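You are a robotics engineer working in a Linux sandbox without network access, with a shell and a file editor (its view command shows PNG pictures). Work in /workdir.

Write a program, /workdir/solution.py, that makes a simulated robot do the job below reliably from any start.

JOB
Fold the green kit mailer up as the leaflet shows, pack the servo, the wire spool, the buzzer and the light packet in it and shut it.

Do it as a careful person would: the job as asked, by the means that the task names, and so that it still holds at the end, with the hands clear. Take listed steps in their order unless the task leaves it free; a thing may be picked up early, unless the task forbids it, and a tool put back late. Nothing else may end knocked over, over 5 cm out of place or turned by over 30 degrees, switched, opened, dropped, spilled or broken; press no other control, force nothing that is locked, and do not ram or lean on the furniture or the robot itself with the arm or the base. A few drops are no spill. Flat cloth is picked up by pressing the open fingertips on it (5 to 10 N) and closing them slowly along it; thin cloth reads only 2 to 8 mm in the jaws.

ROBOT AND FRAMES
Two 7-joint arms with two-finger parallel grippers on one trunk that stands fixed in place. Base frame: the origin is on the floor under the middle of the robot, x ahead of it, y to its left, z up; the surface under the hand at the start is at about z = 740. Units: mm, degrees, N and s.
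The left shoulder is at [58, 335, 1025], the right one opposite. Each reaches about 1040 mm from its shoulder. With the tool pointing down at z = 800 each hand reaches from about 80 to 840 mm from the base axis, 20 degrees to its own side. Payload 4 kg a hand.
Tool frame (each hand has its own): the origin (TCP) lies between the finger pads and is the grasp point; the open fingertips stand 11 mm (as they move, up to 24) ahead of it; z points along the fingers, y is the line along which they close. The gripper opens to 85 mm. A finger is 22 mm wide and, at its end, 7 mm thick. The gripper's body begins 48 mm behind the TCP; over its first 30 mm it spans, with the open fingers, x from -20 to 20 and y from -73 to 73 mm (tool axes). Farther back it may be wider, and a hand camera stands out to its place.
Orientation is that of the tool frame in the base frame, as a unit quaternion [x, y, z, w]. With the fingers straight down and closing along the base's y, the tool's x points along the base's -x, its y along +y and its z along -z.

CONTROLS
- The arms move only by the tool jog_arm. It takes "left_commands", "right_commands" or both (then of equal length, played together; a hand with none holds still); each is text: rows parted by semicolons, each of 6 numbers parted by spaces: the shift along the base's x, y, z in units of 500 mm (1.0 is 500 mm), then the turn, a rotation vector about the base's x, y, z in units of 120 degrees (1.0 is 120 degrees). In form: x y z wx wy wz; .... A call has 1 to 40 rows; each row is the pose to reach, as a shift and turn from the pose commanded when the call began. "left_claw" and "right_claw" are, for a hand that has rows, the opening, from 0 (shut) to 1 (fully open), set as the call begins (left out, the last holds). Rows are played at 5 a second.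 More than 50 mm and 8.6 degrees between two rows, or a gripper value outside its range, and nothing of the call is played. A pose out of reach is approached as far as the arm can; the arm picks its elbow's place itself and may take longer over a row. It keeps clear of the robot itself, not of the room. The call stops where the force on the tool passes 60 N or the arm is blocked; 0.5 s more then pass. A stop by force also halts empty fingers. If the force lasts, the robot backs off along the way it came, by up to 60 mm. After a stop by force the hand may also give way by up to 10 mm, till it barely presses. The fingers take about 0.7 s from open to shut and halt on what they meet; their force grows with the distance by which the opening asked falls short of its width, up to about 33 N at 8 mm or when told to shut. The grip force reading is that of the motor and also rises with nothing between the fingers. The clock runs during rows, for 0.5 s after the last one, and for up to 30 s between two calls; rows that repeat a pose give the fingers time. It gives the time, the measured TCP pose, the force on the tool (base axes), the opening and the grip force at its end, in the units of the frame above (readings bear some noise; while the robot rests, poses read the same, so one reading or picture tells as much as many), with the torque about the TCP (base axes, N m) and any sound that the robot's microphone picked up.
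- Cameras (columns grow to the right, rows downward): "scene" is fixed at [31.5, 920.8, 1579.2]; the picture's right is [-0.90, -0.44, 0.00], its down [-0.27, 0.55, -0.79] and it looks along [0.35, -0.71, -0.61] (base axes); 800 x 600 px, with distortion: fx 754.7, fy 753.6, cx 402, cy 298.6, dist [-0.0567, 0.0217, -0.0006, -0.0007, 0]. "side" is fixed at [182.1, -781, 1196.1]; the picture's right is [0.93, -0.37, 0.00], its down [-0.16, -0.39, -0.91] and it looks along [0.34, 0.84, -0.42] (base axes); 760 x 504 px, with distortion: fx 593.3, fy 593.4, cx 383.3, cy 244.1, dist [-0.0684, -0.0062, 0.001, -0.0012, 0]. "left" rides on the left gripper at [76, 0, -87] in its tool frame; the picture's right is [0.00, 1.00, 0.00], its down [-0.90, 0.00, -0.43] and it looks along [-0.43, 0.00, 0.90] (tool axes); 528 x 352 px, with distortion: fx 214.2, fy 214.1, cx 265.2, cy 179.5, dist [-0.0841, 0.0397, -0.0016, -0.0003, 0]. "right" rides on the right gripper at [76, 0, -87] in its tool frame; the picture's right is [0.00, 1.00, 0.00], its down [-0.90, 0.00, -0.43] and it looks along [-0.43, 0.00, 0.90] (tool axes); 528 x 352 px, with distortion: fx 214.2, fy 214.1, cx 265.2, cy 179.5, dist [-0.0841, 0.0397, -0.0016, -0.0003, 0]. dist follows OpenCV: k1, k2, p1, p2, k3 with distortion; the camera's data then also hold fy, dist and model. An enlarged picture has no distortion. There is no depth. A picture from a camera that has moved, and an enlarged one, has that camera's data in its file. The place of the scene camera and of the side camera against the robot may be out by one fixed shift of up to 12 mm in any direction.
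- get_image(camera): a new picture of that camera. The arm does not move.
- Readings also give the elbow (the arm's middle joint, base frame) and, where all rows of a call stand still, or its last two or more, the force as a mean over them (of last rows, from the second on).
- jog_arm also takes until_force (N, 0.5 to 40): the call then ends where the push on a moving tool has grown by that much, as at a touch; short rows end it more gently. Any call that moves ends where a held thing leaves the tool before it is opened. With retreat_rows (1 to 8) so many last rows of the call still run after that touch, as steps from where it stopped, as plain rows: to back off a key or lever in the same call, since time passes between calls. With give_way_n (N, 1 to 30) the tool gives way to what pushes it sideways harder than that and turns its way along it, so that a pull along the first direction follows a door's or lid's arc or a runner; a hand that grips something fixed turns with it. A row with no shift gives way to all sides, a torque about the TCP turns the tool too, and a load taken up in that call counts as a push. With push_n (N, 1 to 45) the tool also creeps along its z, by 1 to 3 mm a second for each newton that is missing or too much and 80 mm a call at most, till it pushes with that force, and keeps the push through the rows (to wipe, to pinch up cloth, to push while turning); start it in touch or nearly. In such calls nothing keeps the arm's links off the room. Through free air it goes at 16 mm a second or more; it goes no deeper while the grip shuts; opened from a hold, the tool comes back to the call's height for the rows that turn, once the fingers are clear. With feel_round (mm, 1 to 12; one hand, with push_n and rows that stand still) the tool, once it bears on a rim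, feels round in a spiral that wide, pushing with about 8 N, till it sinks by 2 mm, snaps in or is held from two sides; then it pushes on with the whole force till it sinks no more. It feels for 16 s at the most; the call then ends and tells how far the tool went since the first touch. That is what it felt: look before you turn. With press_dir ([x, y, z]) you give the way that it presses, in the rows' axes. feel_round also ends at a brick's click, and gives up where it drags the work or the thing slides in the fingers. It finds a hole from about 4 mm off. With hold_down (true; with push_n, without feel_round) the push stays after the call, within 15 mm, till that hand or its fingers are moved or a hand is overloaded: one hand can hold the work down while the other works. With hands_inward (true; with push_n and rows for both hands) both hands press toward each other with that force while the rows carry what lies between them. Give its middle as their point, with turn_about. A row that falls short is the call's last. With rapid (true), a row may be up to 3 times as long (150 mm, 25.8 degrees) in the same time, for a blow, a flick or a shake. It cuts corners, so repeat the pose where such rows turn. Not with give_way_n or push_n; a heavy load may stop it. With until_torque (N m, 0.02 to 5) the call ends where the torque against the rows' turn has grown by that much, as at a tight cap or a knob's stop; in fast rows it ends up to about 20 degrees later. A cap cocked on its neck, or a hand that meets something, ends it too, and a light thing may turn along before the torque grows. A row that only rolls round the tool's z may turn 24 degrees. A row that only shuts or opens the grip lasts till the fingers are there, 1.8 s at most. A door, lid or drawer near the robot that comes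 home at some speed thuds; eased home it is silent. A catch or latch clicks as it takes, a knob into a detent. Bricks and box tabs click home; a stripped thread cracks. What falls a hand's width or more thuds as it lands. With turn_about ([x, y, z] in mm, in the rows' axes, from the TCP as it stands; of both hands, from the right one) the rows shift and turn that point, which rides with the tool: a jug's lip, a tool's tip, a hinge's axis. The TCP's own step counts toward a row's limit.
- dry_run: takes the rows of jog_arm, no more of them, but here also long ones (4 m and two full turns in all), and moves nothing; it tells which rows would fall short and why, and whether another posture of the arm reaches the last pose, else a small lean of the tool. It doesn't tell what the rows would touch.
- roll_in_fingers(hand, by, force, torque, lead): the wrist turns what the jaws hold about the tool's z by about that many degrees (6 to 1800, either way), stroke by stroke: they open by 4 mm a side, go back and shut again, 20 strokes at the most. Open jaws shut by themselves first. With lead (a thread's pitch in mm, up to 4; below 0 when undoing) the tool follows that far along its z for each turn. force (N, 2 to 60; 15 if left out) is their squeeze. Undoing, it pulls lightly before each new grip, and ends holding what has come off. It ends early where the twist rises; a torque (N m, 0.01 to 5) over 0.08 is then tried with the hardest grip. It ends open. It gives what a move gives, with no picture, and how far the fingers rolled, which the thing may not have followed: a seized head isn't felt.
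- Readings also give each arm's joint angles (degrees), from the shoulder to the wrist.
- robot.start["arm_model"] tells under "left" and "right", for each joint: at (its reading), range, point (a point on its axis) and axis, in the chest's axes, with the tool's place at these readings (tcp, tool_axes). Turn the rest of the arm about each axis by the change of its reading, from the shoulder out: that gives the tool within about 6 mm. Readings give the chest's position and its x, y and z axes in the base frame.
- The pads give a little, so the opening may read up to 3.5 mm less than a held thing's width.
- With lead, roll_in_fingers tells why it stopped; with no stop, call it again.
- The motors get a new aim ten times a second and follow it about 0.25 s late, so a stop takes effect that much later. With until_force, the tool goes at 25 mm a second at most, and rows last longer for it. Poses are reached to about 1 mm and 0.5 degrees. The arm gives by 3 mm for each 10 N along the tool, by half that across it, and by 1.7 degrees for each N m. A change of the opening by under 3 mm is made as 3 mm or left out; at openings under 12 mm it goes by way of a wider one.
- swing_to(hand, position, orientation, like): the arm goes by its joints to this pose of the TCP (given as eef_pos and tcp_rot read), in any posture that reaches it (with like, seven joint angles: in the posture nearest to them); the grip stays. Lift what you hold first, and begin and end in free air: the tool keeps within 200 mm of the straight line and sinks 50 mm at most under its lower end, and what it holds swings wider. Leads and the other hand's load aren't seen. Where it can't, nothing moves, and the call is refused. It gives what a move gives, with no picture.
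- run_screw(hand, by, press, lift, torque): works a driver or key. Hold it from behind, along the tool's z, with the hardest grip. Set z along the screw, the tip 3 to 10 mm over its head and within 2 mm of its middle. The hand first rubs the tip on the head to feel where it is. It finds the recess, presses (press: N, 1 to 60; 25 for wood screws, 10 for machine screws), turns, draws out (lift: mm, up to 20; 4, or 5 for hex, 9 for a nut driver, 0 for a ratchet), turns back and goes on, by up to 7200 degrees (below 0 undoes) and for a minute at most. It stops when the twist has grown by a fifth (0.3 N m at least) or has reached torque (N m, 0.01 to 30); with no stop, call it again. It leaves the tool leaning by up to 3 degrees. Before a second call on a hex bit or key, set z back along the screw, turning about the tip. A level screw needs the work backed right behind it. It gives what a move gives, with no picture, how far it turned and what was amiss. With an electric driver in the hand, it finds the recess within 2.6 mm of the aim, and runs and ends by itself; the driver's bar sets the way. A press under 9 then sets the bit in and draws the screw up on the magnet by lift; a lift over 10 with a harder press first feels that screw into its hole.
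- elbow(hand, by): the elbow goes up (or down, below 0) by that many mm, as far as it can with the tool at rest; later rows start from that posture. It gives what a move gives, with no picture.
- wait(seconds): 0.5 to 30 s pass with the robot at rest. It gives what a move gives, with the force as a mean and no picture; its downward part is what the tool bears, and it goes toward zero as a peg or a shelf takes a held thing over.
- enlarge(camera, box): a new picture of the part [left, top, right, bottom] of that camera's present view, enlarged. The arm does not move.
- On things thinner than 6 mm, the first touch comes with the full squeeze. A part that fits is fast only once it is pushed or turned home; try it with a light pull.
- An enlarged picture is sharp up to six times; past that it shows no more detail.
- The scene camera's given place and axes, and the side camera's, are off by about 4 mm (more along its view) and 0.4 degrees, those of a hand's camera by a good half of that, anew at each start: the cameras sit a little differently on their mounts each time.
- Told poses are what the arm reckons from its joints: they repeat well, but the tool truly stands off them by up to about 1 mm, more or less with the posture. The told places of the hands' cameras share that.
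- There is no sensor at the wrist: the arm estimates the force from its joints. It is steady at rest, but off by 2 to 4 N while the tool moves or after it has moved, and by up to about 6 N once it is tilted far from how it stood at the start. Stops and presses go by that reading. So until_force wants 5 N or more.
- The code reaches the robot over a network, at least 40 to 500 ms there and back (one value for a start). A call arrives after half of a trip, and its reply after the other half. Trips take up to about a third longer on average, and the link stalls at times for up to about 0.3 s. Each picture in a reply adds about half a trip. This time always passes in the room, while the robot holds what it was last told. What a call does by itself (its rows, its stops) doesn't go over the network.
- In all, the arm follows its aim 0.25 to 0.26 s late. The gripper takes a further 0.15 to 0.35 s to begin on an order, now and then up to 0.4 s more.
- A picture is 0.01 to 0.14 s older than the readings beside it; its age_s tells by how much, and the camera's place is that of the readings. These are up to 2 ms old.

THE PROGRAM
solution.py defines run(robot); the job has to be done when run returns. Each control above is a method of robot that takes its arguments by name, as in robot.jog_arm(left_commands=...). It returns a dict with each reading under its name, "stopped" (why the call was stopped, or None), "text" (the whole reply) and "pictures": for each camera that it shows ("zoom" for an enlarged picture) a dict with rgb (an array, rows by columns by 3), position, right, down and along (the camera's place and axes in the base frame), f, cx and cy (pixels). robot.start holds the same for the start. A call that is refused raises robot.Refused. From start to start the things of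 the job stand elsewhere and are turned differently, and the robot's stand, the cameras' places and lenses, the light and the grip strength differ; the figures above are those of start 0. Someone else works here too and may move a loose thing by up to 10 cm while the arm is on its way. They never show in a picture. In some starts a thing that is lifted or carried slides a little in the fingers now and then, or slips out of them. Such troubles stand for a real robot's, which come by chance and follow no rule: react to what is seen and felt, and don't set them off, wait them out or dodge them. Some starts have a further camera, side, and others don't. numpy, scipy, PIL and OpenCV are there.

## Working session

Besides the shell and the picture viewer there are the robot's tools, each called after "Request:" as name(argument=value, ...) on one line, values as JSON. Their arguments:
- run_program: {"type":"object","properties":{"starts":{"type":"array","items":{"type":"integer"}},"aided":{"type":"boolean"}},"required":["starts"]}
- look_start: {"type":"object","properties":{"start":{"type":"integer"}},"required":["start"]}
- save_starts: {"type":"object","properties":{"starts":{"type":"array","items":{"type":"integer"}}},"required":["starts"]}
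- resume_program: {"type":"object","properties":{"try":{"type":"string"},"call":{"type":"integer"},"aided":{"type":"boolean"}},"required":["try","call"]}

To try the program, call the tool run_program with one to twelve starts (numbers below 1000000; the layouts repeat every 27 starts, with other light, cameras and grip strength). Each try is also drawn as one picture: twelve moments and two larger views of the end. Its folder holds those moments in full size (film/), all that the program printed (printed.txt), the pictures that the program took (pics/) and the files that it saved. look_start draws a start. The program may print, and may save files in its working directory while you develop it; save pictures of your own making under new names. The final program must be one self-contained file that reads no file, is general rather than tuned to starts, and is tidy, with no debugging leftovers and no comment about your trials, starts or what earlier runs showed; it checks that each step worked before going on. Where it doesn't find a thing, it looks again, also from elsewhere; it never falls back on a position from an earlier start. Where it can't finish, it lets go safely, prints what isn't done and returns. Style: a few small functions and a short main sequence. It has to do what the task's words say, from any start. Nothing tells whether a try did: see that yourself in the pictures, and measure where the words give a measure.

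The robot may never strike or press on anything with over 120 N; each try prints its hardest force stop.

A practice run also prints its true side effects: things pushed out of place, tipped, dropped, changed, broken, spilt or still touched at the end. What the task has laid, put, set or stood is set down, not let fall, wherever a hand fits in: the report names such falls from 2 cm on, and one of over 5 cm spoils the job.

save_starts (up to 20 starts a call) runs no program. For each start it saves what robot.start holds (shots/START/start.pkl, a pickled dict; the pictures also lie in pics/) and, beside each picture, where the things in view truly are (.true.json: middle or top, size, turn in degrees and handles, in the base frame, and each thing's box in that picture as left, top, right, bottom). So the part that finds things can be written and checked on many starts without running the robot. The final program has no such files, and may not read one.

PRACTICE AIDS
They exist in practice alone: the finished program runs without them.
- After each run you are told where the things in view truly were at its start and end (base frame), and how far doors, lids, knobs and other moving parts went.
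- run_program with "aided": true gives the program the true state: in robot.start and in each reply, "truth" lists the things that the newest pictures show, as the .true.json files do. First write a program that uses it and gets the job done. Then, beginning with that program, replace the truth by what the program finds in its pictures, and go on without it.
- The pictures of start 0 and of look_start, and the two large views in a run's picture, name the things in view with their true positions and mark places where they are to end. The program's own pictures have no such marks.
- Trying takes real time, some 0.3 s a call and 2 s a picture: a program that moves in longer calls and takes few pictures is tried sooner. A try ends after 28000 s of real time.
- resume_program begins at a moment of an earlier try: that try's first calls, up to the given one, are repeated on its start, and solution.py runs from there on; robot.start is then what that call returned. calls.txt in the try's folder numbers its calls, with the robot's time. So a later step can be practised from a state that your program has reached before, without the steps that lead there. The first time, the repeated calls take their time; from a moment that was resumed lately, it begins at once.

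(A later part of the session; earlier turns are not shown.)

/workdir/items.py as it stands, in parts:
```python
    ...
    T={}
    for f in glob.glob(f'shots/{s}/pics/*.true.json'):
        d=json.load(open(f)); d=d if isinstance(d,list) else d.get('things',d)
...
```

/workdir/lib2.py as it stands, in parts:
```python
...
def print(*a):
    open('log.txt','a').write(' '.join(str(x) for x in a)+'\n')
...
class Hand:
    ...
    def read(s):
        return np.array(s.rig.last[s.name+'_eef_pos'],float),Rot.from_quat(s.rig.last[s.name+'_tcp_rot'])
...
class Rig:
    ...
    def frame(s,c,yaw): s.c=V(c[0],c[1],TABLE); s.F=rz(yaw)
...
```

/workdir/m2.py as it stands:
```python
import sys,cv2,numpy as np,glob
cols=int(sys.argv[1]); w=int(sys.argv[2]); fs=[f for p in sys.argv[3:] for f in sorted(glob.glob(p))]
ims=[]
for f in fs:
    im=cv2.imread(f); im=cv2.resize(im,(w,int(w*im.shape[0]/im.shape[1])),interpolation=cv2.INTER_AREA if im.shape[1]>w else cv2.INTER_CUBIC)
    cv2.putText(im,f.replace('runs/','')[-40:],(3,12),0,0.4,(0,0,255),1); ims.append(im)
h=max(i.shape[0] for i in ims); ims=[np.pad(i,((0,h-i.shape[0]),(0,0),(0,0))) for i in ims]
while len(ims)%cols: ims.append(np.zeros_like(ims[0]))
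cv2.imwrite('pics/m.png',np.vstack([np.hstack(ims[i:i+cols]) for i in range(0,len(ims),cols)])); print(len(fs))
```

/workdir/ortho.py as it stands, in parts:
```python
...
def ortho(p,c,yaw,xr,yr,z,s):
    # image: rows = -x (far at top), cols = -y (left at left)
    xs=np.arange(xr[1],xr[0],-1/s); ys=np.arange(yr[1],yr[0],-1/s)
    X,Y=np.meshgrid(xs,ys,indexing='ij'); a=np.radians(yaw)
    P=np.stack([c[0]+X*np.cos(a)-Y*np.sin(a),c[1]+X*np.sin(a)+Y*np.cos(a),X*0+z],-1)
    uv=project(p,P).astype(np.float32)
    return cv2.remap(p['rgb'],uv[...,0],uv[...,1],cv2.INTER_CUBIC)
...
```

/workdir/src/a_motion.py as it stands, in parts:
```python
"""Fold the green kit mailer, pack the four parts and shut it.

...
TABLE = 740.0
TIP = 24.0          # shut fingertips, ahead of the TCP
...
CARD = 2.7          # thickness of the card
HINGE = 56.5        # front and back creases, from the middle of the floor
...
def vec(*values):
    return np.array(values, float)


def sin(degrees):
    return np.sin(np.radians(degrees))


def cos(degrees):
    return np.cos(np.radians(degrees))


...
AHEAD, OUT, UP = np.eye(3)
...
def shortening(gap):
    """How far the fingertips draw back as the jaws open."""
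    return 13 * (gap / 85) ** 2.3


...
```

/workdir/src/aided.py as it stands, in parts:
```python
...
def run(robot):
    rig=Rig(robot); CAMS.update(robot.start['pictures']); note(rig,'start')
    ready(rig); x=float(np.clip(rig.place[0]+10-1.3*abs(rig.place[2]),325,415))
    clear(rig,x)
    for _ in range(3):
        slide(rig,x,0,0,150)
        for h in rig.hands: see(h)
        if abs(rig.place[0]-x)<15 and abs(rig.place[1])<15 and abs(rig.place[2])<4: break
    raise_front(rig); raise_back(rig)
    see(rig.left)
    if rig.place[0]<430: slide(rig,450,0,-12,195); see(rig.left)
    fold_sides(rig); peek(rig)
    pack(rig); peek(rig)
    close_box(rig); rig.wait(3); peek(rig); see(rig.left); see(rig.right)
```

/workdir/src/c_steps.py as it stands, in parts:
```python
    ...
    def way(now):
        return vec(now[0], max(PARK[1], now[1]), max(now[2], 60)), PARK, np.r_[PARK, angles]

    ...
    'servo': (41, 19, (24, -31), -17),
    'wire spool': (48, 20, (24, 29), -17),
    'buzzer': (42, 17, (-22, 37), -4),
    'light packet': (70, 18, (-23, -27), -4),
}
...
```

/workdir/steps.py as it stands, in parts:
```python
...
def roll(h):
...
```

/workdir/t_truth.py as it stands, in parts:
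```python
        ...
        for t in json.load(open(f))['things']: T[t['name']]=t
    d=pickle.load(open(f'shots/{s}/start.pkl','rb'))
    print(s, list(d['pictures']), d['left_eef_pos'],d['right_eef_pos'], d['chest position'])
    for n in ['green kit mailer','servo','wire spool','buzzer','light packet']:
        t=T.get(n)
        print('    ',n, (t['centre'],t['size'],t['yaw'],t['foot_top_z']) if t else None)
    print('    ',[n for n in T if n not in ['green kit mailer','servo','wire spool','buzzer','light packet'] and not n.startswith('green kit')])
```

View /workdir/pics/m.png

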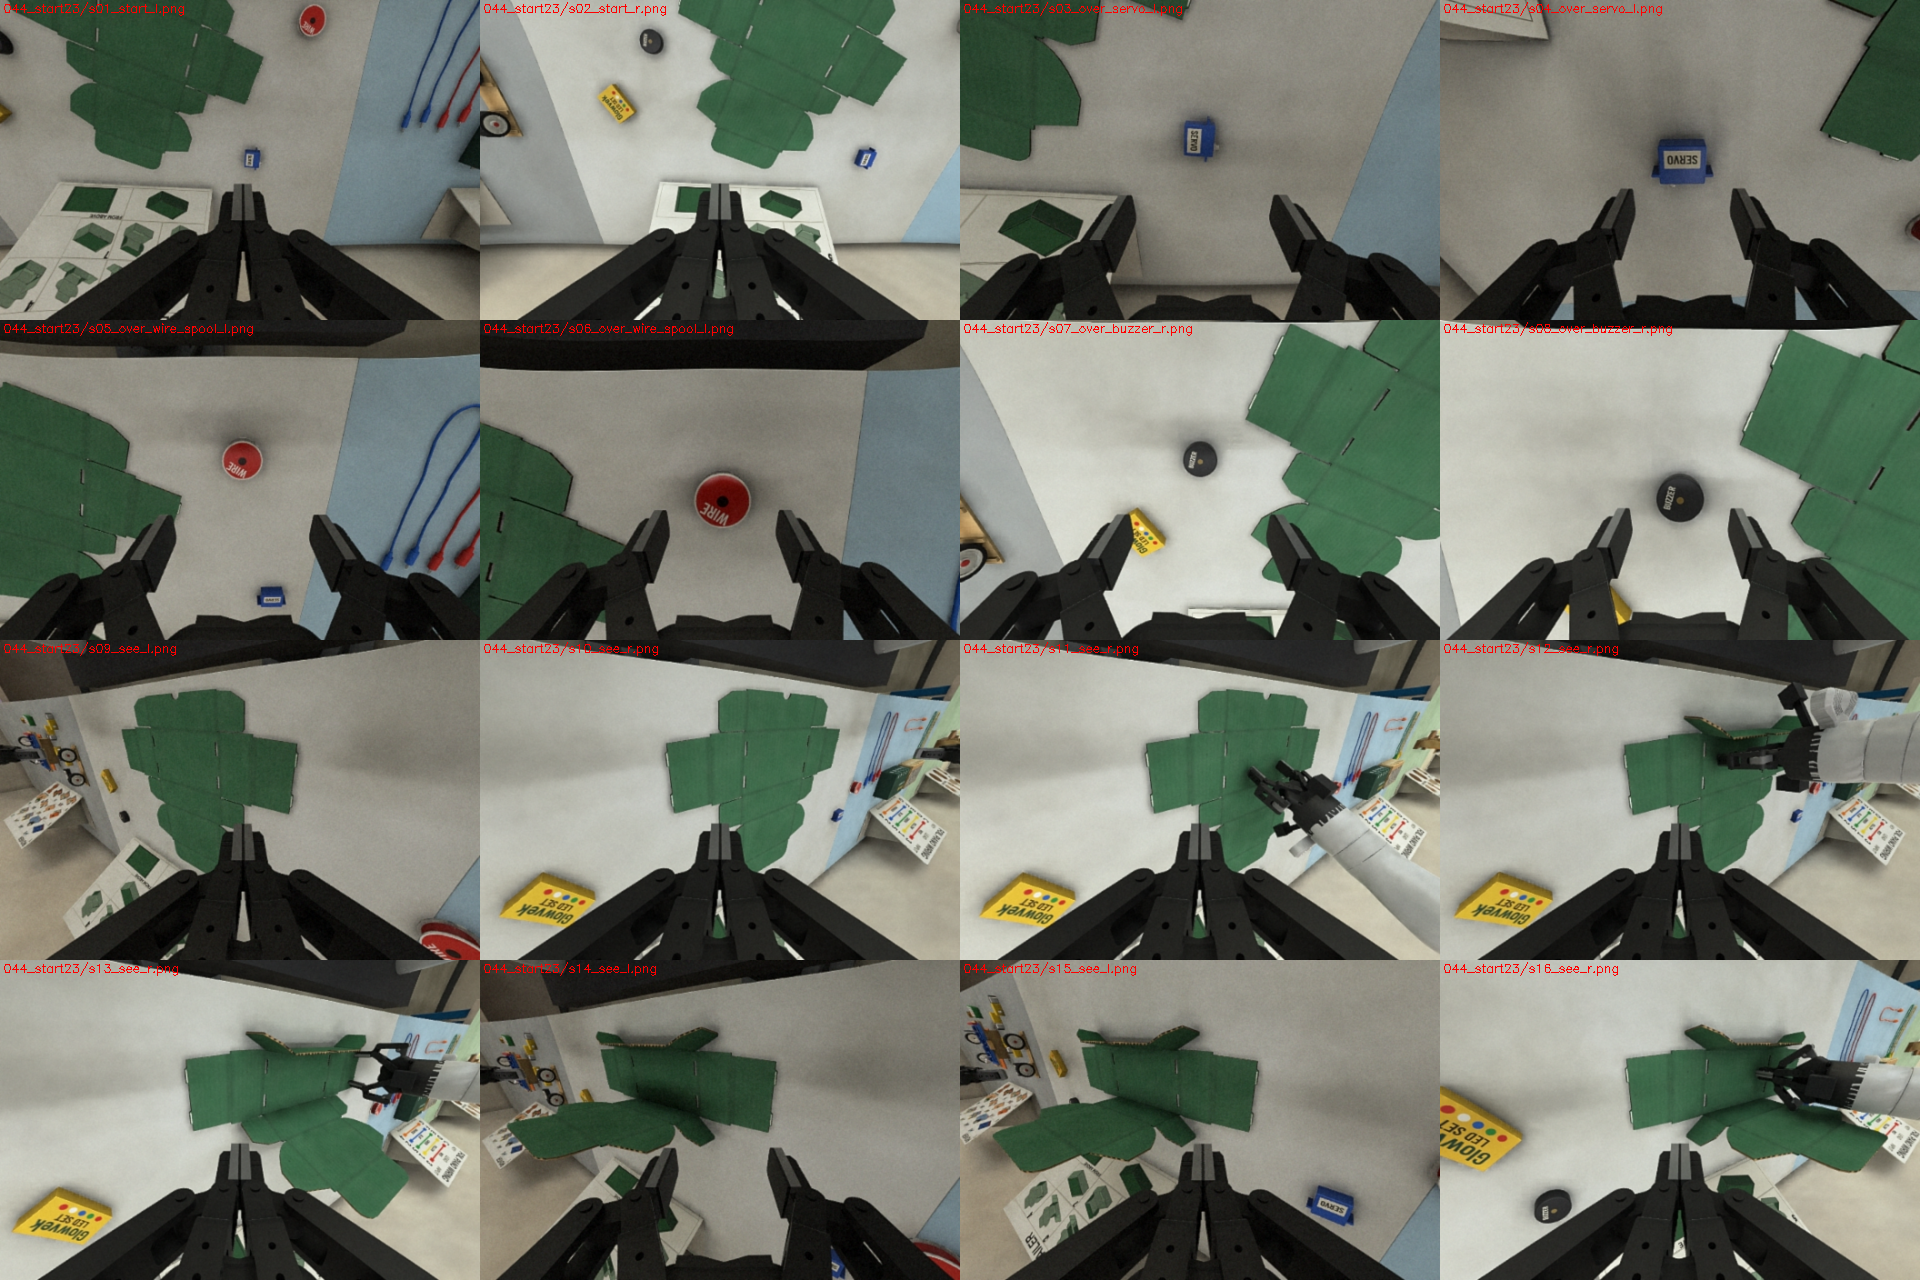

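```bash
cd /workdir && python3 m2.py 4 480 runs/044_start23/s1[7-9]*_[lr].png runs/044_start23/s2[0-4]*_[lr].png runs/044_start23/s3[5-9]*see*.png runs/044_start23/s4*see*.png | head
```

```text
16
```

View /workdir/pics/m.png

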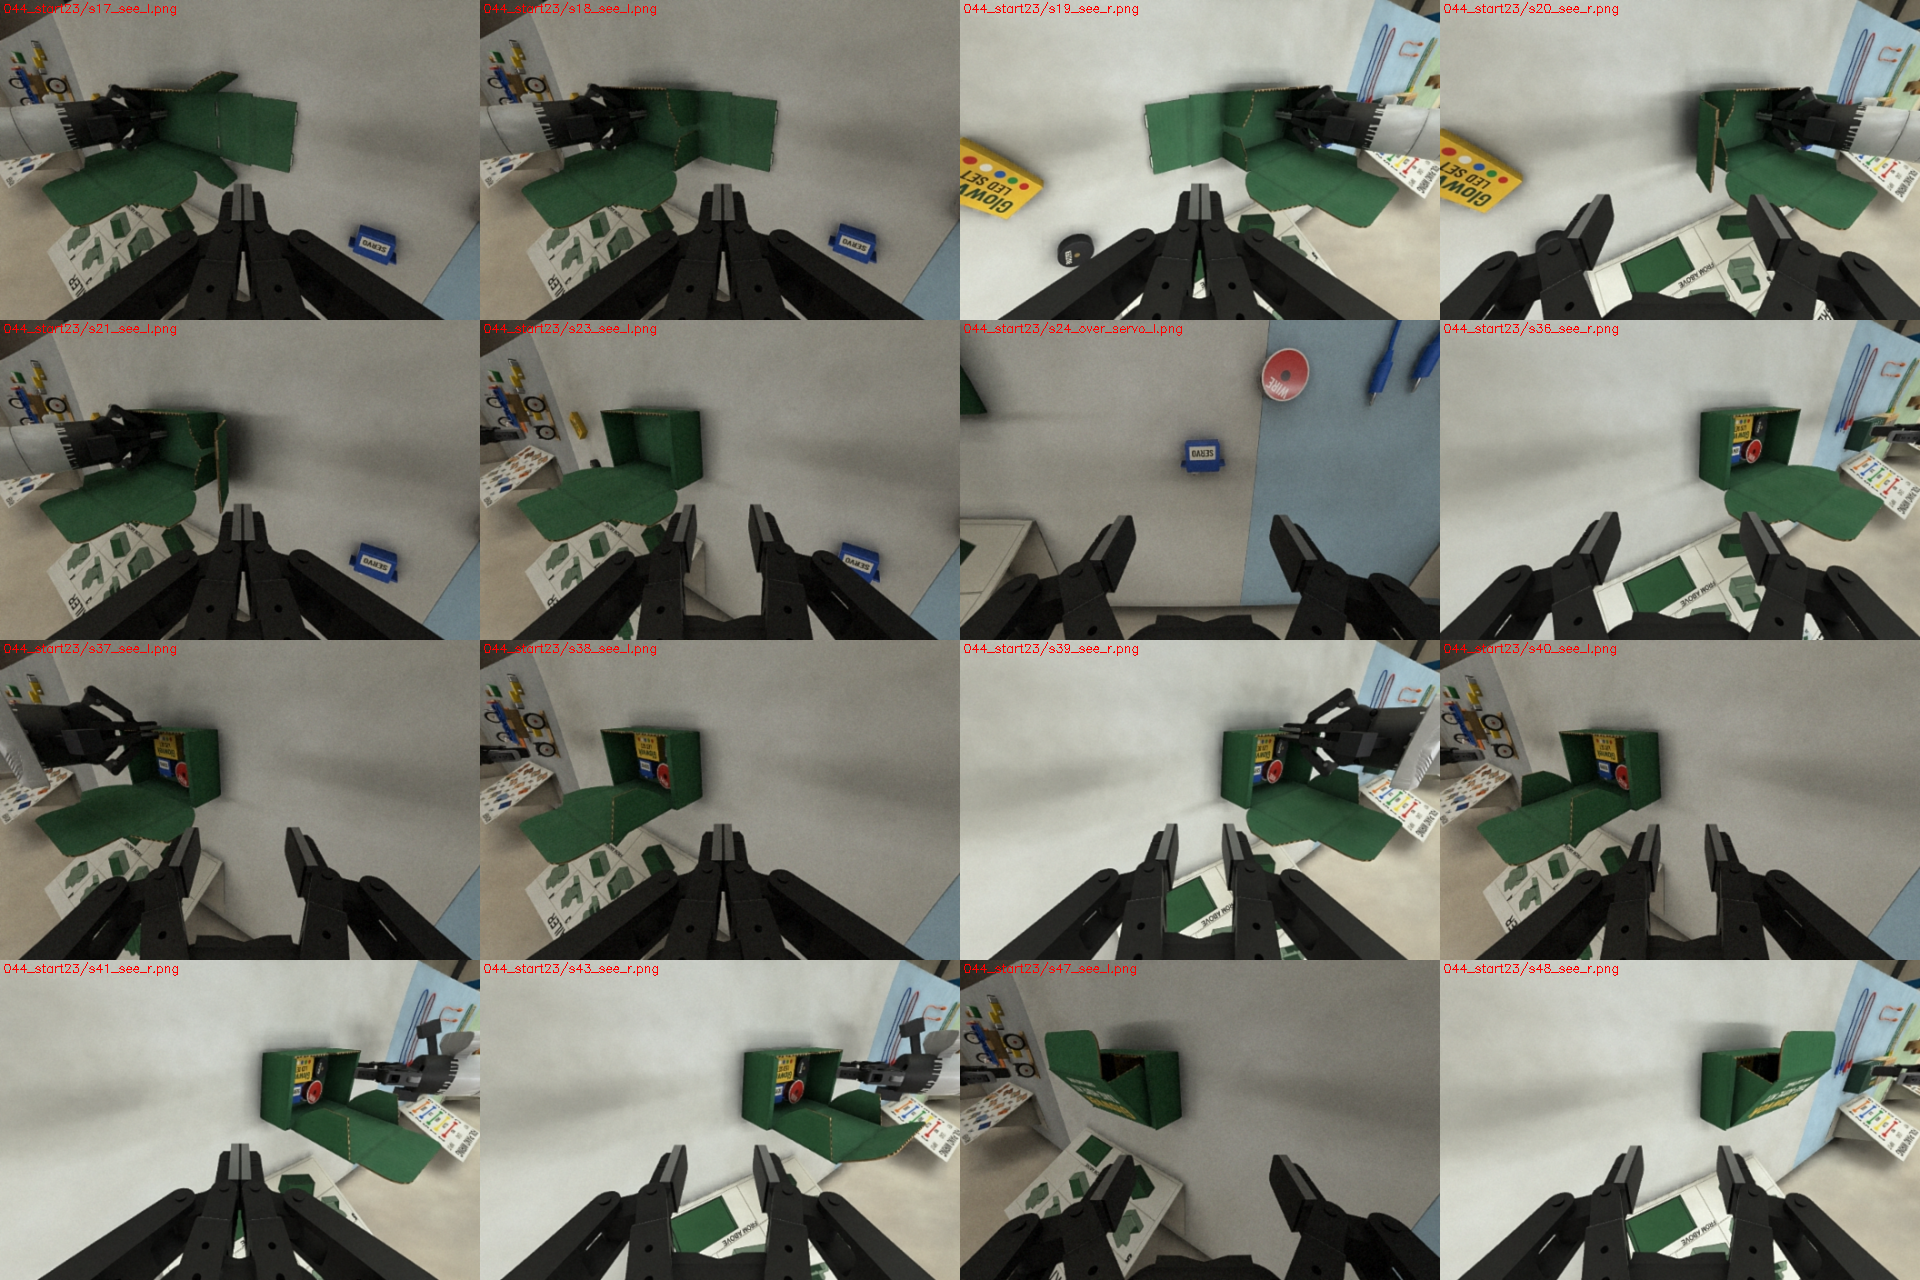

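```bash
cd /workdir && cat > t1.py <<'E'
import json,glob,numpy as np,collections
P=collections.defaultdict(list); Z=[]
for s in range(27):
    T={}
    for f in glob.glob(f'shots/{s}/pics/*.true.json'):
        for t in json.load(open(f))['things']: T[t['name']]=t
    b=T['green kit mailer']; Z.append(b['foot_top_z'])
    piv={n:t for n,t in T.items() if 'pivot' in t}
    # precise yaw from pivots
    ks=[n for n in piv]
    a=np.radians(b['yaw']+90)
    l,r=piv.get('green kit mailer left inner wall'),piv.get('green kit mailer right inner wall')
    if not l or not r: continue
    d=np.subtract(l['pivot'],r['pivot']); a=np.arctan2(-d[0],d[1]); c=(np.add(l['pivot'],r['pivot'])/2+b['centre'])/2
    R=np.array([[np.cos(a),np.sin(a),0],[-np.sin(a),np.cos(a),0],[0,0,1]])
    for n,t in piv.items():
        P[n].append(np.r_[R@(t['pivot']-c),R@(t['centre']-c)])
for n,v in sorted(P.items()): print(n[17:],len(v),np.round(np.mean(v,0),1))
print(set(map(tuple,Z)))
import pickle
for s in range(27):
    d=pickle.load(open(f'shots/{s}/start.pkl','rb')); print(s,np.round(d['chest position'],1),list(d['pictures']),[(round(p['f']),p['rgb'].shape[:2]) for k,p in d['pictures'].items() if k in('left','right')],np.round(d['left_eef_pos']),np.round(d['right_eef_pos']))
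E
python3 t1.py; ls runs/04[2-5]*/*.pkl | wc -l
```

```text
back wall 4 [56.5 -0.2  0.  88.1  0.1  0. ]
left back ear 15 [ 88.8  94.9   0.   86.8 120.1   0. ]
left front ear 6 [-88.7  95.1   0.  -86.7 119.9   0. ]
left inner wall 16 [-1.000e-01  1.683e+02  0.000e+00  1.000e-01  1.992e+02  0.000e+00]
left lid wing 10 [172.8  87.2   0.  174.8 110.5   0. ]
left outer wall 11 [-1.00e-01  9.84e+01  0.00e+00  1.00e-01  1.30e+02  0.00e+00]
left wall top 14 [ 1.000e-01  1.614e+02  0.000e+00 -0.000e+00  1.649e+02  0.000e+00]
lid 7 [ 1.195e+02  0.000e+00  0.000e+00  1.744e+02 -1.000e-01  0.000e+00]
right back ear 13 [  88.7  -94.9    0.    86.5 -119.8    0. ]
right front ear 4 [ -88.9  -94.9    0.   -86.5 -120.1    0. ]
right inner wall 16 [-1.000e-01 -1.681e+02  0.000e+00 -0.000e+00 -1.991e+02  0.000e+00]
right lid wing 12 [ 172.8  -87.     0.   174.8 -110.     0. ]
right outer wall 11 [ 1.000e-01 -9.820e+01  0.000e+00  2.000e-01 -1.299e+02  0.000e+00]
right wall top 15 [ 1.000e-01 -1.612e+02  0.000e+00 -0.000e+00 -1.649e+02  0.000e+00]
tuck flap 3 [229.2  -0.3   0.  257.3  -0.4   0. ]
{(740.0, 743.0)}
0 [1.0000e-01 0.0000e+00 1.0247e+03] ['scene', 'right', 'left', 'side'] [(214, (352, 528)), (214, (352, 528))] [552. 298. 980.] [ 511. -184. 1001.]
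1 [ 1.000e-01 -1.000e-01  1.025e+03] ['scene', 'right', 'left', 'side'] [(214, (352, 528)), (214, (352, 528))] [ 531.  116. 1010.] [ 499. -335.  983.]
2 [-1.0000e-01  0.0000e+00  1.0246e+03] ['scene', 'right', 'left', 'side'] [(214, (352, 528)), (214, (352, 528))] [ 466.  280. 1042.] [ 511. -184. 1050.]
3 [0.000e+00 1.000e-01 1.025e+03] ['scene', 'right', 'left', 'side'] [(214, (352, 528)), (214, (352, 528))] [ 445.  112. 1050.] [ 501. -377. 1016.]
4 [-0.0000e+00 -1.0000e-01  1.0246e+03] ['scene', 'right', 'left', 'side'] [(214, (352, 528)), (214, (352, 528))] [ 484.  246. 1074.] [ 427. -170. 1062.]
5 [1.0000e-01 0.0000e+00 1.0246e+03] ['scene', 'right', 'left', 'side'] [(214, (352, 528)), (214, (352, 528))] [ 494.  386. 1026.] [ 522. -153.  981.]
6 [-1.0000e-01  1.0000e-01  1.0246e+03] ['scene', 'right', 'left', 'side'] [(214, (352, 528)), (214, (352, 528))] [560. 316. 982.] [ 530. -239. 1007.]
7 [ 1.000e-01 -0.000e+00  1.025e+03] ['scene', 'right', 'left', 'side'] [(214, (352, 528)), (214, (352, 528))] [ 561.  387. 1002.] [ 518. -165. 1007.]
8 [1.0000e-01 3.0000e-01 1.0248e+03] ['scene', 'right', 'left', 'side'] [(214, (352, 528)), (214, (352, 528))] [501. 210. 978.] [ 494. -227. 1043.]
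9 [  -0.    -0.  1024.9] ['scene', 'right', 'left', 'side'] [(214, (352, 528)), (214, (352, 528))] [ 515.  173. 1020.] [ 414. -200. 1082.]
10 [-2.0000e-01  2.0000e-01  1.0248e+03] ['scene', 'right', 'left', 'side'] [(214, (352, 528)), (214, (352, 528))] [ 455.  298. 1034.] [ 535.  -89. 1002.]
11 [-1.0000e-01 -0.0000e+00  1.0248e+03] ['scene', 'right', 'left', 'side'] [(214, (352, 528)), (214, (352, 528))] [556. 290. 975.] [ 523. -147. 1028.]
12 [-1.0000e-01  1.0000e-01  1.0246e+03] ['scene', 'right', 'left', 'side'] [(214, (352, 528)), (214, (352, 528))] [ 425.  177. 1068.] [ 474. -265. 1005.]
13 [  -0.    -0.  1024.7] ['scene', 'right', 'left', 'side'] [(214, (352, 528)), (214, (352, 528))] [ 513.  388. 1027.] [537. -81. 977.]
14 [ 1.0000e-01 -2.0000e-01  1.0248e+03] ['scene', 'right', 'left', 'side'] [(214, (352, 528)), (214, (352, 528))] [520. 159. 999.] [ 504. -206. 1028.]
15 [   0.    -0.  1024.9] ['scene', 'right', 'left', 'side'] [(214, (352, 528)), (214, (352, 528))] [557. 289. 976.] [ 495. -224. 1056.]
16 [2.0000e-01 1.0000e-01 1.0248e+03] ['scene', 'right', 'left', 'side'] [(214, (352, 528)), (214, (352, 528))] [ 502.  491. 1073.] [ 453.  -81. 1072.]
17 [1.0000e-01 1.0000e-01 1.0249e+03] ['scene', 'right', 'left', 'side'] [(214, (352, 528)), (214, (352, 528))] [ 491.  233. 1005.] [ 421. -186. 1075.]
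18 [   0.    0. 1025.] ['scene', 'right', 'left', 'side'] [(214, (352, 528)), (214, (352, 528))] [ 492.  231. 1020.] [ 500. -213.  997.]
19 [-1.0000e-01  1.0000e-01  1.0247e+03] ['scene', 'right', 'left', 'side'] [(214, (352, 528)), (214, (352, 528))] [516. 346. 990.] [ 498. -336.  983.]
20 [-0.0000e+00 -1.0000e-01  1.0249e+03] ['scene', 'right', 'left', 'side'] [(214, (352, 528)), (214, (352, 528))] [512. 182. 972.] [ 497. -220. 1009.]
21 [-0.0000e+00  1.0000e-01  1.0247e+03] ['scene', 'right', 'left', 'side'] [(214, (352, 528)), (214, (352, 528))] [ 421.  183. 1069.] [ 519. -160. 1033.]
22 [-1.0000e-01 -1.0000e-01  1.0248e+03] ['scene', 'right', 'left', 'side'] [(214, (352, 528)), (214, (352, 528))] [ 490.  237. 1057.] [ 525. -142.  997.]
23 [-1.0000e-01 -1.0000e-01  1.0248e+03] ['scene', 'right', 'left', 'side'] [(214, (352, 528)), (214, (352, 528))] [ 521.  154. 1002.] [ 499. -336. 1002.]
24 [-1.0000e-01 -1.0000e-01  1.0248e+03] ['scene', 'right', 'left', 'side'] [(214, (352, 528)), (214, (352, 528))] [496. 222. 992.] [ 506. -198.  978.]
25 [-2.0000e-01  0.0000e+00  1.0248e+03] ['scene', 'right', 'left', 'side'] [(214, (352, 528)), (214, (352, 528))] [ 521.  153. 1039.] [ 510. -365. 1022.]
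26 [-0.0000e+00 -2.0000e-01  1.0248e+03] ['scene', 'right', 'left', 'side'] [(214, (352, 528)), (214, (352, 528))] [ 421.  185. 1070.] [ 427. -171. 1079.]
392
```

```bash
cd /workdir && python3 - <<'E'
import cv2,numpy as np
a=cv2.imread('runs/044_start23/s10_see_r.png')[40:260,180:420]; b=cv2.imread('runs/044_start23/s23_see_l.png')[60:280,30:270]
cv2.imwrite('pics/m.png',cv2.resize(np.hstack([a,b]),None,fx=4,fy=4,interpolation=cv2.INTER_NEAREST))
E
```

```text
(no output)
```

View /workdir/pics/m.png

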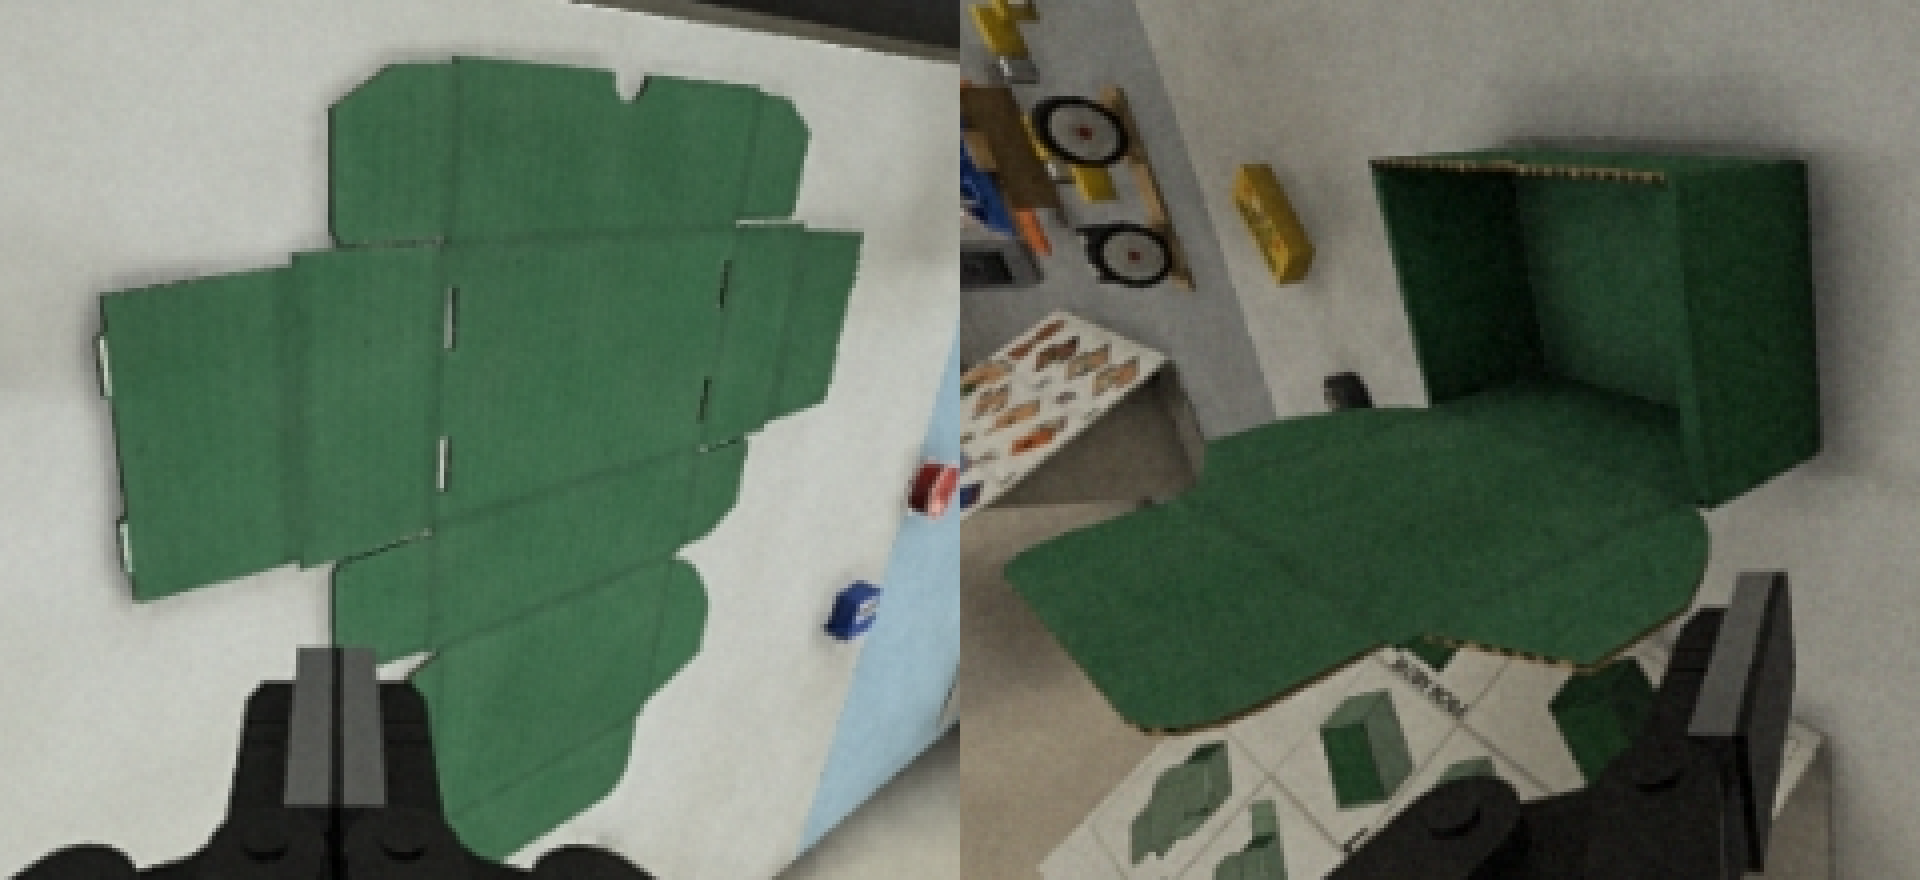

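```bash
cd /workdir && python3 - <<'E'
import cv2,numpy as np,glob,pickle
from ortho import *
ims=[]
for n in ('servo','wire spool','buzzer','light packet'):
    row=[]
    fs=sorted(glob.glob('runs/04[234]_*/s*over_%s*.pkl'%n.replace(' ','_')))
    for f in fs[::max(1,len(fs)//8)][:8]:
        d=pickle.load(open(f,'rb')); t=d['truth'].get(n)
        if not t: continue
        im=ortho(d['pic'],t['centre'],t['yaw'],(-48,48),(-48,48),759,2.5)[:,:,::-1].copy()
        im[120,::4]=255; im[::4,120]=255
        row.append(im)
    while len(row)<8: row.append(row[0]*0)
    ims.append(np.hstack(row))
cv2.imwrite('pics/m.png',np.vstack(ims))
E
```

```text
(no output)
```

View /workdir/pics/m.png

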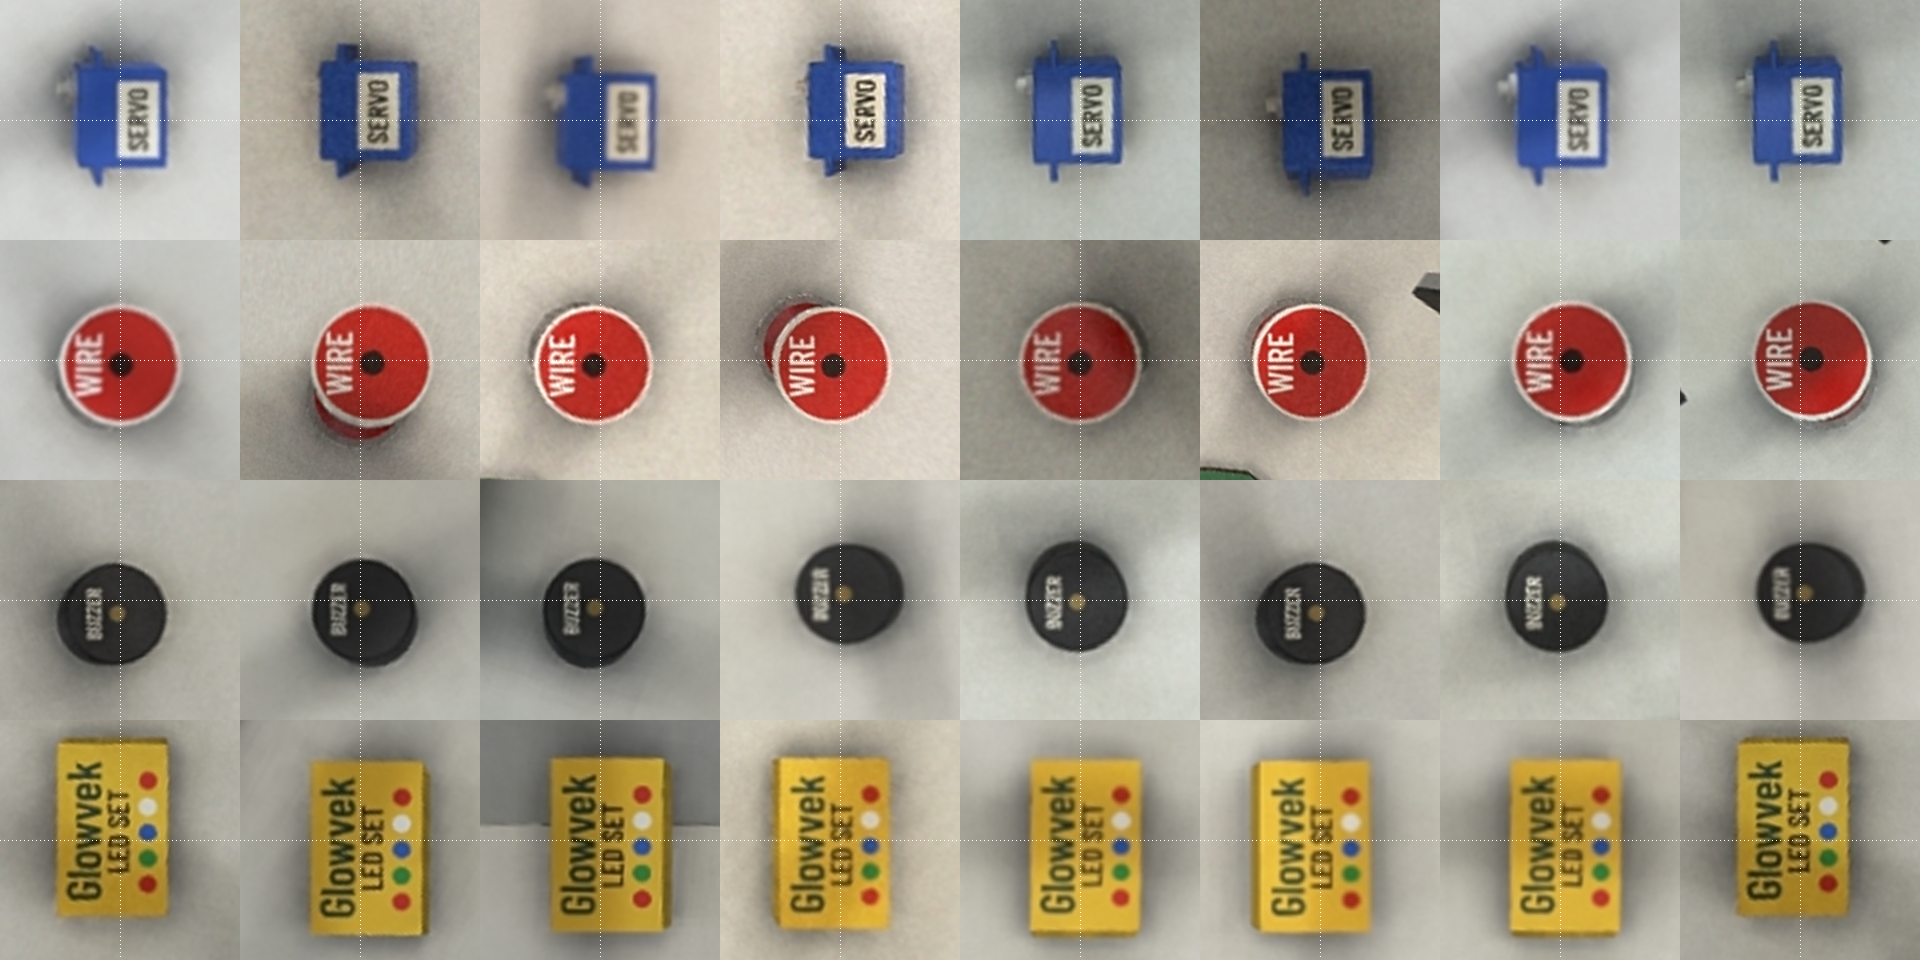

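```bash
cd /workdir && cat > src/b_vision.py <<'E'
# ---------------------------------------------------------------- the mailer's shape

def cut_panels():
    """Each panel's parent, the middle of its crease, and its outline (u, v) in the flat blank."""
    def mirrored(*half):
        return [*half, *[(u, -v) for u, v in half[::-1]]]

    def across(*half):
        return [(u, v) for v, u in mirrored(*half)]

    ear = [(60, 95), (60, 145), (62, 147), (102, 147), (117.5, 122), (117.5, 95)]
    wing = [(123, 87), (125, 96), (130, 105), (137, 114), (144, 121), (155, 130), (169, 139.3), (203.5, 139.3), (222, 87)]
    panels = {
        'floor': (None, (1, 0), mirrored((-HINGE, 98.3), (HINGE, 98.3))),
        'front': ('floor', (-HINGE, 0), mirrored((-HINGE, 95), (-120, 95), (-120, 11), (-112, 7.5))),
        'back': ('floor', (HINGE, 0), mirrored((HINGE, 95), (119.5, 95))),
        'lid': ('back', (119.5, 0), mirrored((119.5, 87), (229.2, 87))),
        'flap': ('lid', (229.2, 0), mirrored((229.2, 81.5), (263, 81.5), (274, 78.5), (282, 70.5), (285.3, 59.5))),
    }
    for name, side in ('left ', 1), ('right ', -1):
        for part, parent, crease, outline in (
                ('front ear', 'front', 95, [(-u, v) for u, v in ear]),
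                ('back ear', 'back', 95, ear),
                ('wing', 'lid', 87, wing),
                ('outer wall', 'floor', 98.3, across((98.3, 58), (161.3, 58))),
                ('wall top', name + 'outer wall', 161.3, across((161.3, 58), (168.2, 58))),
                ('inner wall', name + 'wall top', 168.2, across((168.2, 54), (228.5, 50.5)))):
            panels[name + part] = parent, (0, side * crease), [(u, side * v) for u, v in outline]
    return panels


PANELS = cut_panels()
PLACE = 'x', 'y', 'yaw'


def folded(state):
    """The turn and shift that take each panel from the flat blank to its place in the base frame."""
    def rotation(axis, degrees):
        return cv2.Rodrigues(axis * np.radians(degrees))[0]

    frames = {'floor': (rotation(UP, state['yaw']), vec(state['x'], state['y'], TABLE))}
    for name, (parent, (u, v), _) in PANELS.items():
        if parent:
            crease, bend = vec(u, v, CARD / 2), rotation(np.sign(vec(v, -u, 0)), state[name])
            turn, shift = frames[parent]
            frames[name] = turn @ bend, shift + turn @ (crease - bend @ crease)
    return frames


def corners(state):
    """Each panel's outline in the base frame, on its outer and on its inner face."""
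    return {name: np.array([[(u, v, z) for u, v in PANELS[name][2]] for z in (0, CARD)]) @ turn.T + shift
            for name, (turn, shift) in folded(state).items()}


# ---------------------------------------------------------------- pictures

class View:
    """An undistorted picture from a hand's camera, sorted into card, background and robot."""

    def __init__(self, rig, name, picture):
        self.name, self.origin = name, vec(*picture['position'])
        self.axes = np.array([picture['right'], picture['down'], picture['along']])
        self.lens = np.array([[picture['f'], 0, picture['cx']], [0, picture['fy'], picture['cy']], [0, 0, 1]])
        self.rgb = cv2.undistort(picture['rgb'], self.lens, vec(*picture['dist'])).astype(np.float32)
        red, green, blue = cv2.GaussianBlur(self.rgb, (0, 0), 0.7).transpose(2, 0, 1)
        self.white = np.percentile(green, 80)
        self.robot = self.hide_robot(rig)
        self.card = (green > 1.2 * np.maximum(red, blue) + 3) & ~self.robot
        self.ground = ~self.card & ~self.robot & (blue > 0.3 * self.white) & (blue > 0.55 * red)

    def project(self, points, state):
        """Pixels of points in the base frame, with the camera's mounting error taken from `state`."""
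        error = vec(*[state[self.name, k] for k in range(6)])
        axes = cv2.Rodrigues(np.radians(error[3:]))[0] @ self.axes
        seen = ((points - self.origin) @ axes.T + error[:3]) @ self.lens.T
        return seen[..., :2] / np.maximum(seen[..., 2:], 20)

    def hide_robot(self, rig):
        mask = np.zeros(self.rgb.shape[:2], np.uint8)
        for hand in rig.hands:
            (place, turn), half = hand.measured(), hand.gap() / 2
            balls = [(side * np.interp(back, (20, 86), (half + 3, 42 + half / 3)), back, np.interp(back, (20, 86), (15, 26)))
                     for side in (-1, 1) for back in range(12, 90, 8)]
            if hand.name != self.name:
                balls += [(0, back, 55) for back in range(130, 380, 25)]
            for y, back, radius in balls:
                centre = place + turn.apply([0, y, TIP - back - shortening(2 * half) * (back < 60)])
                depth = (centre - self.origin) @ self.axes[2]
                if depth > radius * 1.5:
                    pixel = self.project(centre, rig.state).astype(int)
                    cv2.circle(mask, pixel.tolist(), int(self.lens[0, 0] * radius / depth), 1, -1)
        return mask > 0

    def draw(self, state, scale=1):
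        """The mailer's silhouette as this camera would see it."""
        mask = np.zeros([int(size * scale) for size in self.card.shape], np.uint8)
        for faces in corners(state).values():
            faces = ((self.project(faces, state) + 0.5) * scale - 0.5) * 16
            rims = np.stack([*faces, *np.roll(faces[::-1], 1, 1)], 1) if scale > 1 else []
            for polygon in (*faces, *rims):
                cv2.fillPoly(mask, [polygon.round().astype(np.int32)], 1, shift=4)
        return mask > 0

    def agreement(self, state):
        """Pixels of the silhouette that show card, less those that show background."""
        mask = self.draw(state)
        return np.count_nonzero(mask & self.card) - np.count_nonzero(mask & self.ground)

    def edges(self, state, reach):
        """Match the silhouette's edge to the picture's, within `reach` pixels.

        Returns which points of `edge_points` were matched, their outward normals and the pixels found.
        """
        ends = self.project(edge_points(state), state)
        pixels, normals = ends[:, 0], (ends[:, 1] - ends[:, 0]) @ [[0, 1], [-1, 0]]
        normals /= np.linalg.norm(normals, axis=1, keepdims=True) + 1e-9
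        mask = self.draw(state, 4)
        normals[sample(mask, (pixels + normals + 0.5) * 4 - 0.5) > 0.5] *= -1
        beyond = sample(mask, (pixels[:, None] + normals[:, None] * vec(0.4, 1.5, 3, -1)[:, None] + 0.5) * 4 - 0.5)
        which = np.flatnonzero((beyond[:, :3].max(1) < 0.5) & (beyond[:, 3] > 0.5))
        pixels, normals, steps = pixels[which], normals[which], np.arange(-reach, reach + 0.1, 0.25)

        def profile(image, shift):
            return sample(image, pixels[:, None] + normals[:, None] * (steps + shift)[:, None])

        blue = self.rgb[..., 2]
        rise = (profile(blue, 1) + profile(blue, 0.5) - profile(blue, -0.5) - profile(blue, -1)) / self.white
        rise *= (np.maximum(profile(self.card, -2), profile(self.card, -4)) > 0.5) & (profile(self.ground, 2) > 0.5)
        best = np.argmax(rise * (1 - 0.3 * abs(steps) / reach * (reach > 3)), 1) if len(which) else which
        good = (rise[np.arange(len(best)), best] > 0.12) & (abs(steps[best]) < reach)
        return which[good], normals[good], (pixels + normals * steps[best, None])[good]

    def plan(self, image, state, centre, radius, z):
        """`image` as seen from above on the level z, one pixel a millimetre; x grows with the column."""
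        grid = np.mgrid[-radius:radius + 1, -radius:radius + 1][::-1].transpose(1, 2, 0) + centre[:2]
        return sample(image, self.project(np.dstack([grid, np.full(grid.shape[:2], TABLE + z)]), state))


def sample(image, pixels):
    pixels = np.atleast_2d(pixels).astype(np.float32).reshape(len(pixels), -1, 2)
    return cv2.remap(image.astype(np.float32), pixels, None, cv2.INTER_LINEAR).squeeze(1 if pixels.shape[1] == 1 else ())


def flat_edge_points():
    points = {}
    for name, (_, _, outline) in PANELS.items():
        points[name] = np.array([
            [np.r_[a + (b - a) * part, z] for part in (middle, middle + 0.01)]
            for a, b in zip(np.array(outline), np.roll(outline, 1, 0)) for z in (0, CARD)
            for count in [np.ceil(np.linalg.norm(b - a) / 6)] for middle in (np.arange(count) + 0.5) / count])
    return points


EDGES = flat_edge_points()


def edge_points(state):
    """Points all along the panels' edges in the base frame, each with a neighbour that gives the edge's way."""
    return np.concatenate([EDGES[name] @ turn.T + shift for name, (turn, shift) in folded(state).items()])


# ---------------------------------------------------------------- fitting the mailer to pictures

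def search(views, state, keys, steps):
    """Coarse fit: vary one number at a time for the best cover of the green in the views."""
    start = state
    for step in steps:
        for key in keys:
            def merit(trial):
                return sum(view.agreement(trial) for view in views) - 1.5 * abs(trial[key] - start[key])

            state = max(({**state, key: state[key] + k * step} for k in range(-4, 5)), key=merit)
    return state


def refine(views, state, spread):
    """Fine fit of the numbers named in `spread`, each expected within that much of its present value."""
    keys, prior = list(spread), 1 / vec(*spread.values()) ** 2
    start = vec(*[state[key] for key in keys])
    values = start.copy()
    for reach in 12, 8, 6, 4, 3, 2, 2:
        state = {**state, **dict(zip(keys, values))}
        matches = [view.edges(state, reach) for view in views]

        def misses(trial):
            points = edge_points(trial)[:, 0]
            return np.concatenate([((view.project(points[which], trial) - found) * normals).sum(1)
                                   for view, (which, normals, found) in zip(views, matches)])

        miss = misses(state)
        slopes = np.array([(misses({**state, key: state[key] + 0.05}) - miss) / 0.05 for key in keys])
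        change = np.zeros(len(keys))
        for _ in range(5):
            weighted = slopes / (1 + ((miss + change @ slopes) / (reach / 4)) ** 2)
            change = np.linalg.solve(weighted @ slopes.T + np.diag(prior), prior * (start - values) - weighted @ miss)
        values += change
    return {**state, **dict(zip(keys, values))}, miss
E
cat > vlib.py <<'E'
import pickle,glob,time,sys,numpy as np,cv2
exec(open('src/a_motion.py').read()+open('src/b_vision.py').read())
ABB={'FW':'front','BW':'back','L':'lid','TF':'flap'}
for s,n in (('L','left '),('R','right ')):
    for a,p in (('FE','front ear'),('BE','back ear'),('LW','wing'),('OW','outer wall'),('WT','wall top'),('IW','inner wall')): ABB[s+a]=n+p
class H:
    def __init__(s,name,t): s.name=name; s.t=t
    def measured(s): return s.t[0],Rotation.from_matrix(s.t[1])
    def gap(s): return s.t[2]
class Rg: pass
EYE=[(n,k) for n in ('left','right') for k in range(6)]
def load(f,err=None):
    d=pickle.load(open(f,'rb')); r=Rg(); r.hands=[H(n,t) for n,t in d['tool'].items()]
    st={k:0. for k in PANELS if k!='floor'}; st.update({k:0. for k in EYE}); st.update(err or {})
    st.update({ABB[k]:v for k,v in d['ang'].items()})
    b=d['truth'].get('box'); st.update(zip(PLACE,(*b['centre'][:2],b['yaw']+90) if b else d['place']))
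    r.state=st; return View(r,'left' if f.endswith('_l.pkl') else 'right',d['pic']),st,d
def show(v,st,reach=3,z=2,crop=None):
    im=cv2.resize(v.rgb.astype('u1')[:,:,::-1],None,fx=z,fy=z,interpolation=cv2.INTER_CUBIC)
    cs,_=cv2.findContours(v.draw(st,z).astype('u1'),cv2.RETR_LIST,cv2.CHAIN_APPROX_NONE)
    for c in cs: im[c[::2,0,1],c[::2,0,0]]=(255,0,255)
    cs,_=cv2.findContours(cv2.resize(v.robot.astype('u1'),None,fx=z,fy=z),cv2.RETR_LIST,cv2.CHAIN_APPROX_NONE); cv2.drawContours(im,cs,-1,(255,255,0),1)
    w,n,f=v.edges(st,reach)
    for p in f: cv2.circle(im,tuple(((p+.5)*z-.5).round().astype(int).tolist()),1,(0,255,255),-1)
    return im
def tile(ims,cols):
    while len(ims)%cols: ims.append(ims[0]*0)
    cv2.imwrite('pics/m.png',np.vstack([np.hstack(ims[i:i+cols]) for i in range(0,len(ims),cols)]))
E
cat > t2.py <<'E'
from vlib import *
fs=['runs/044_start23/'+n for n in ('s01_start_l.pkl','s10_see_r.pkl','s12_see_r.pkl','s17_see_l.pkl','s20_see_r.pkl','s37_see_l.pkl')]
ims=[]
for f in fs:
    v,st,d=load(f); t=time.time()
    s2,miss=refine([v],st,{'x':10,'y':10,'yaw':3,**{(v.name,k):(2.5 if k<3 else .5) for k in range(6)},**{k:(3 if abs(st[k])>3 else .01) for k in PANELS if k!='floor'}})
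    print(f,len(miss),np.round(np.median(abs(miss)),2),round(time.time()-t,2),{k:round(s2[k]-st[k],1) for k in st if abs(s2[k]-st[k])>.3})
    ims.append(show(v,s2)[:560,:960])
tile(ims,2)
E
python3 t2.py
```

```text
runs/044_start23/s01_start_l.pkl 299 0.25 0.18 {('left', 4): np.float64(-0.4), 'x': np.float64(-0.7), 'y': np.float64(3.6)}
runs/044_start23/s10_see_r.pkl 254 0.25 0.13 {('right', 0): np.float64(-1.5), ('right', 1): np.float64(-0.9), ('right', 2): np.float64(1.8), 'y': np.float64(-1.1)}
runs/044_start23/s12_see_r.pkl 169 0.25 0.13 {'front': np.float64(0.3), 'left front ear': np.float64(1.4), ('right', 0): np.float64(-0.6), ('right', 1): np.float64(-0.3), ('right', 2): np.float64(0.5), 'x': np.float64(-0.8), 'y': np.float64(-1.8), 'yaw': np.float64(-0.3)}
runs/044_start23/s17_see_l.pkl 224 0.25 0.14 {'front': np.float64(0.4), 'back': np.float64(0.5), 'left front ear': np.float64(-0.5), ('left', 2): np.float64(-0.3), 'x': np.float64(1.3), 'y': np.float64(3.1), 'yaw': np.float64(0.7)}
runs/044_start23/s20_see_r.pkl 169 0.25 0.13 {'front': np.float64(1.8), 'back': np.float64(0.7), 'y': np.float64(-4.5)}
runs/044_start23/s37_see_l.pkl 173 0.25 0.13 {'left outer wall': np.float64(1.1), 'right outer wall': np.float64(1.7), ('left', 0): np.float64(-0.3), ('left', 1): np.float64(0.4), ('left', 2): np.float64(-0.6), 'x': np.float64(1.0), 'y': np.float64(2.3)}
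```

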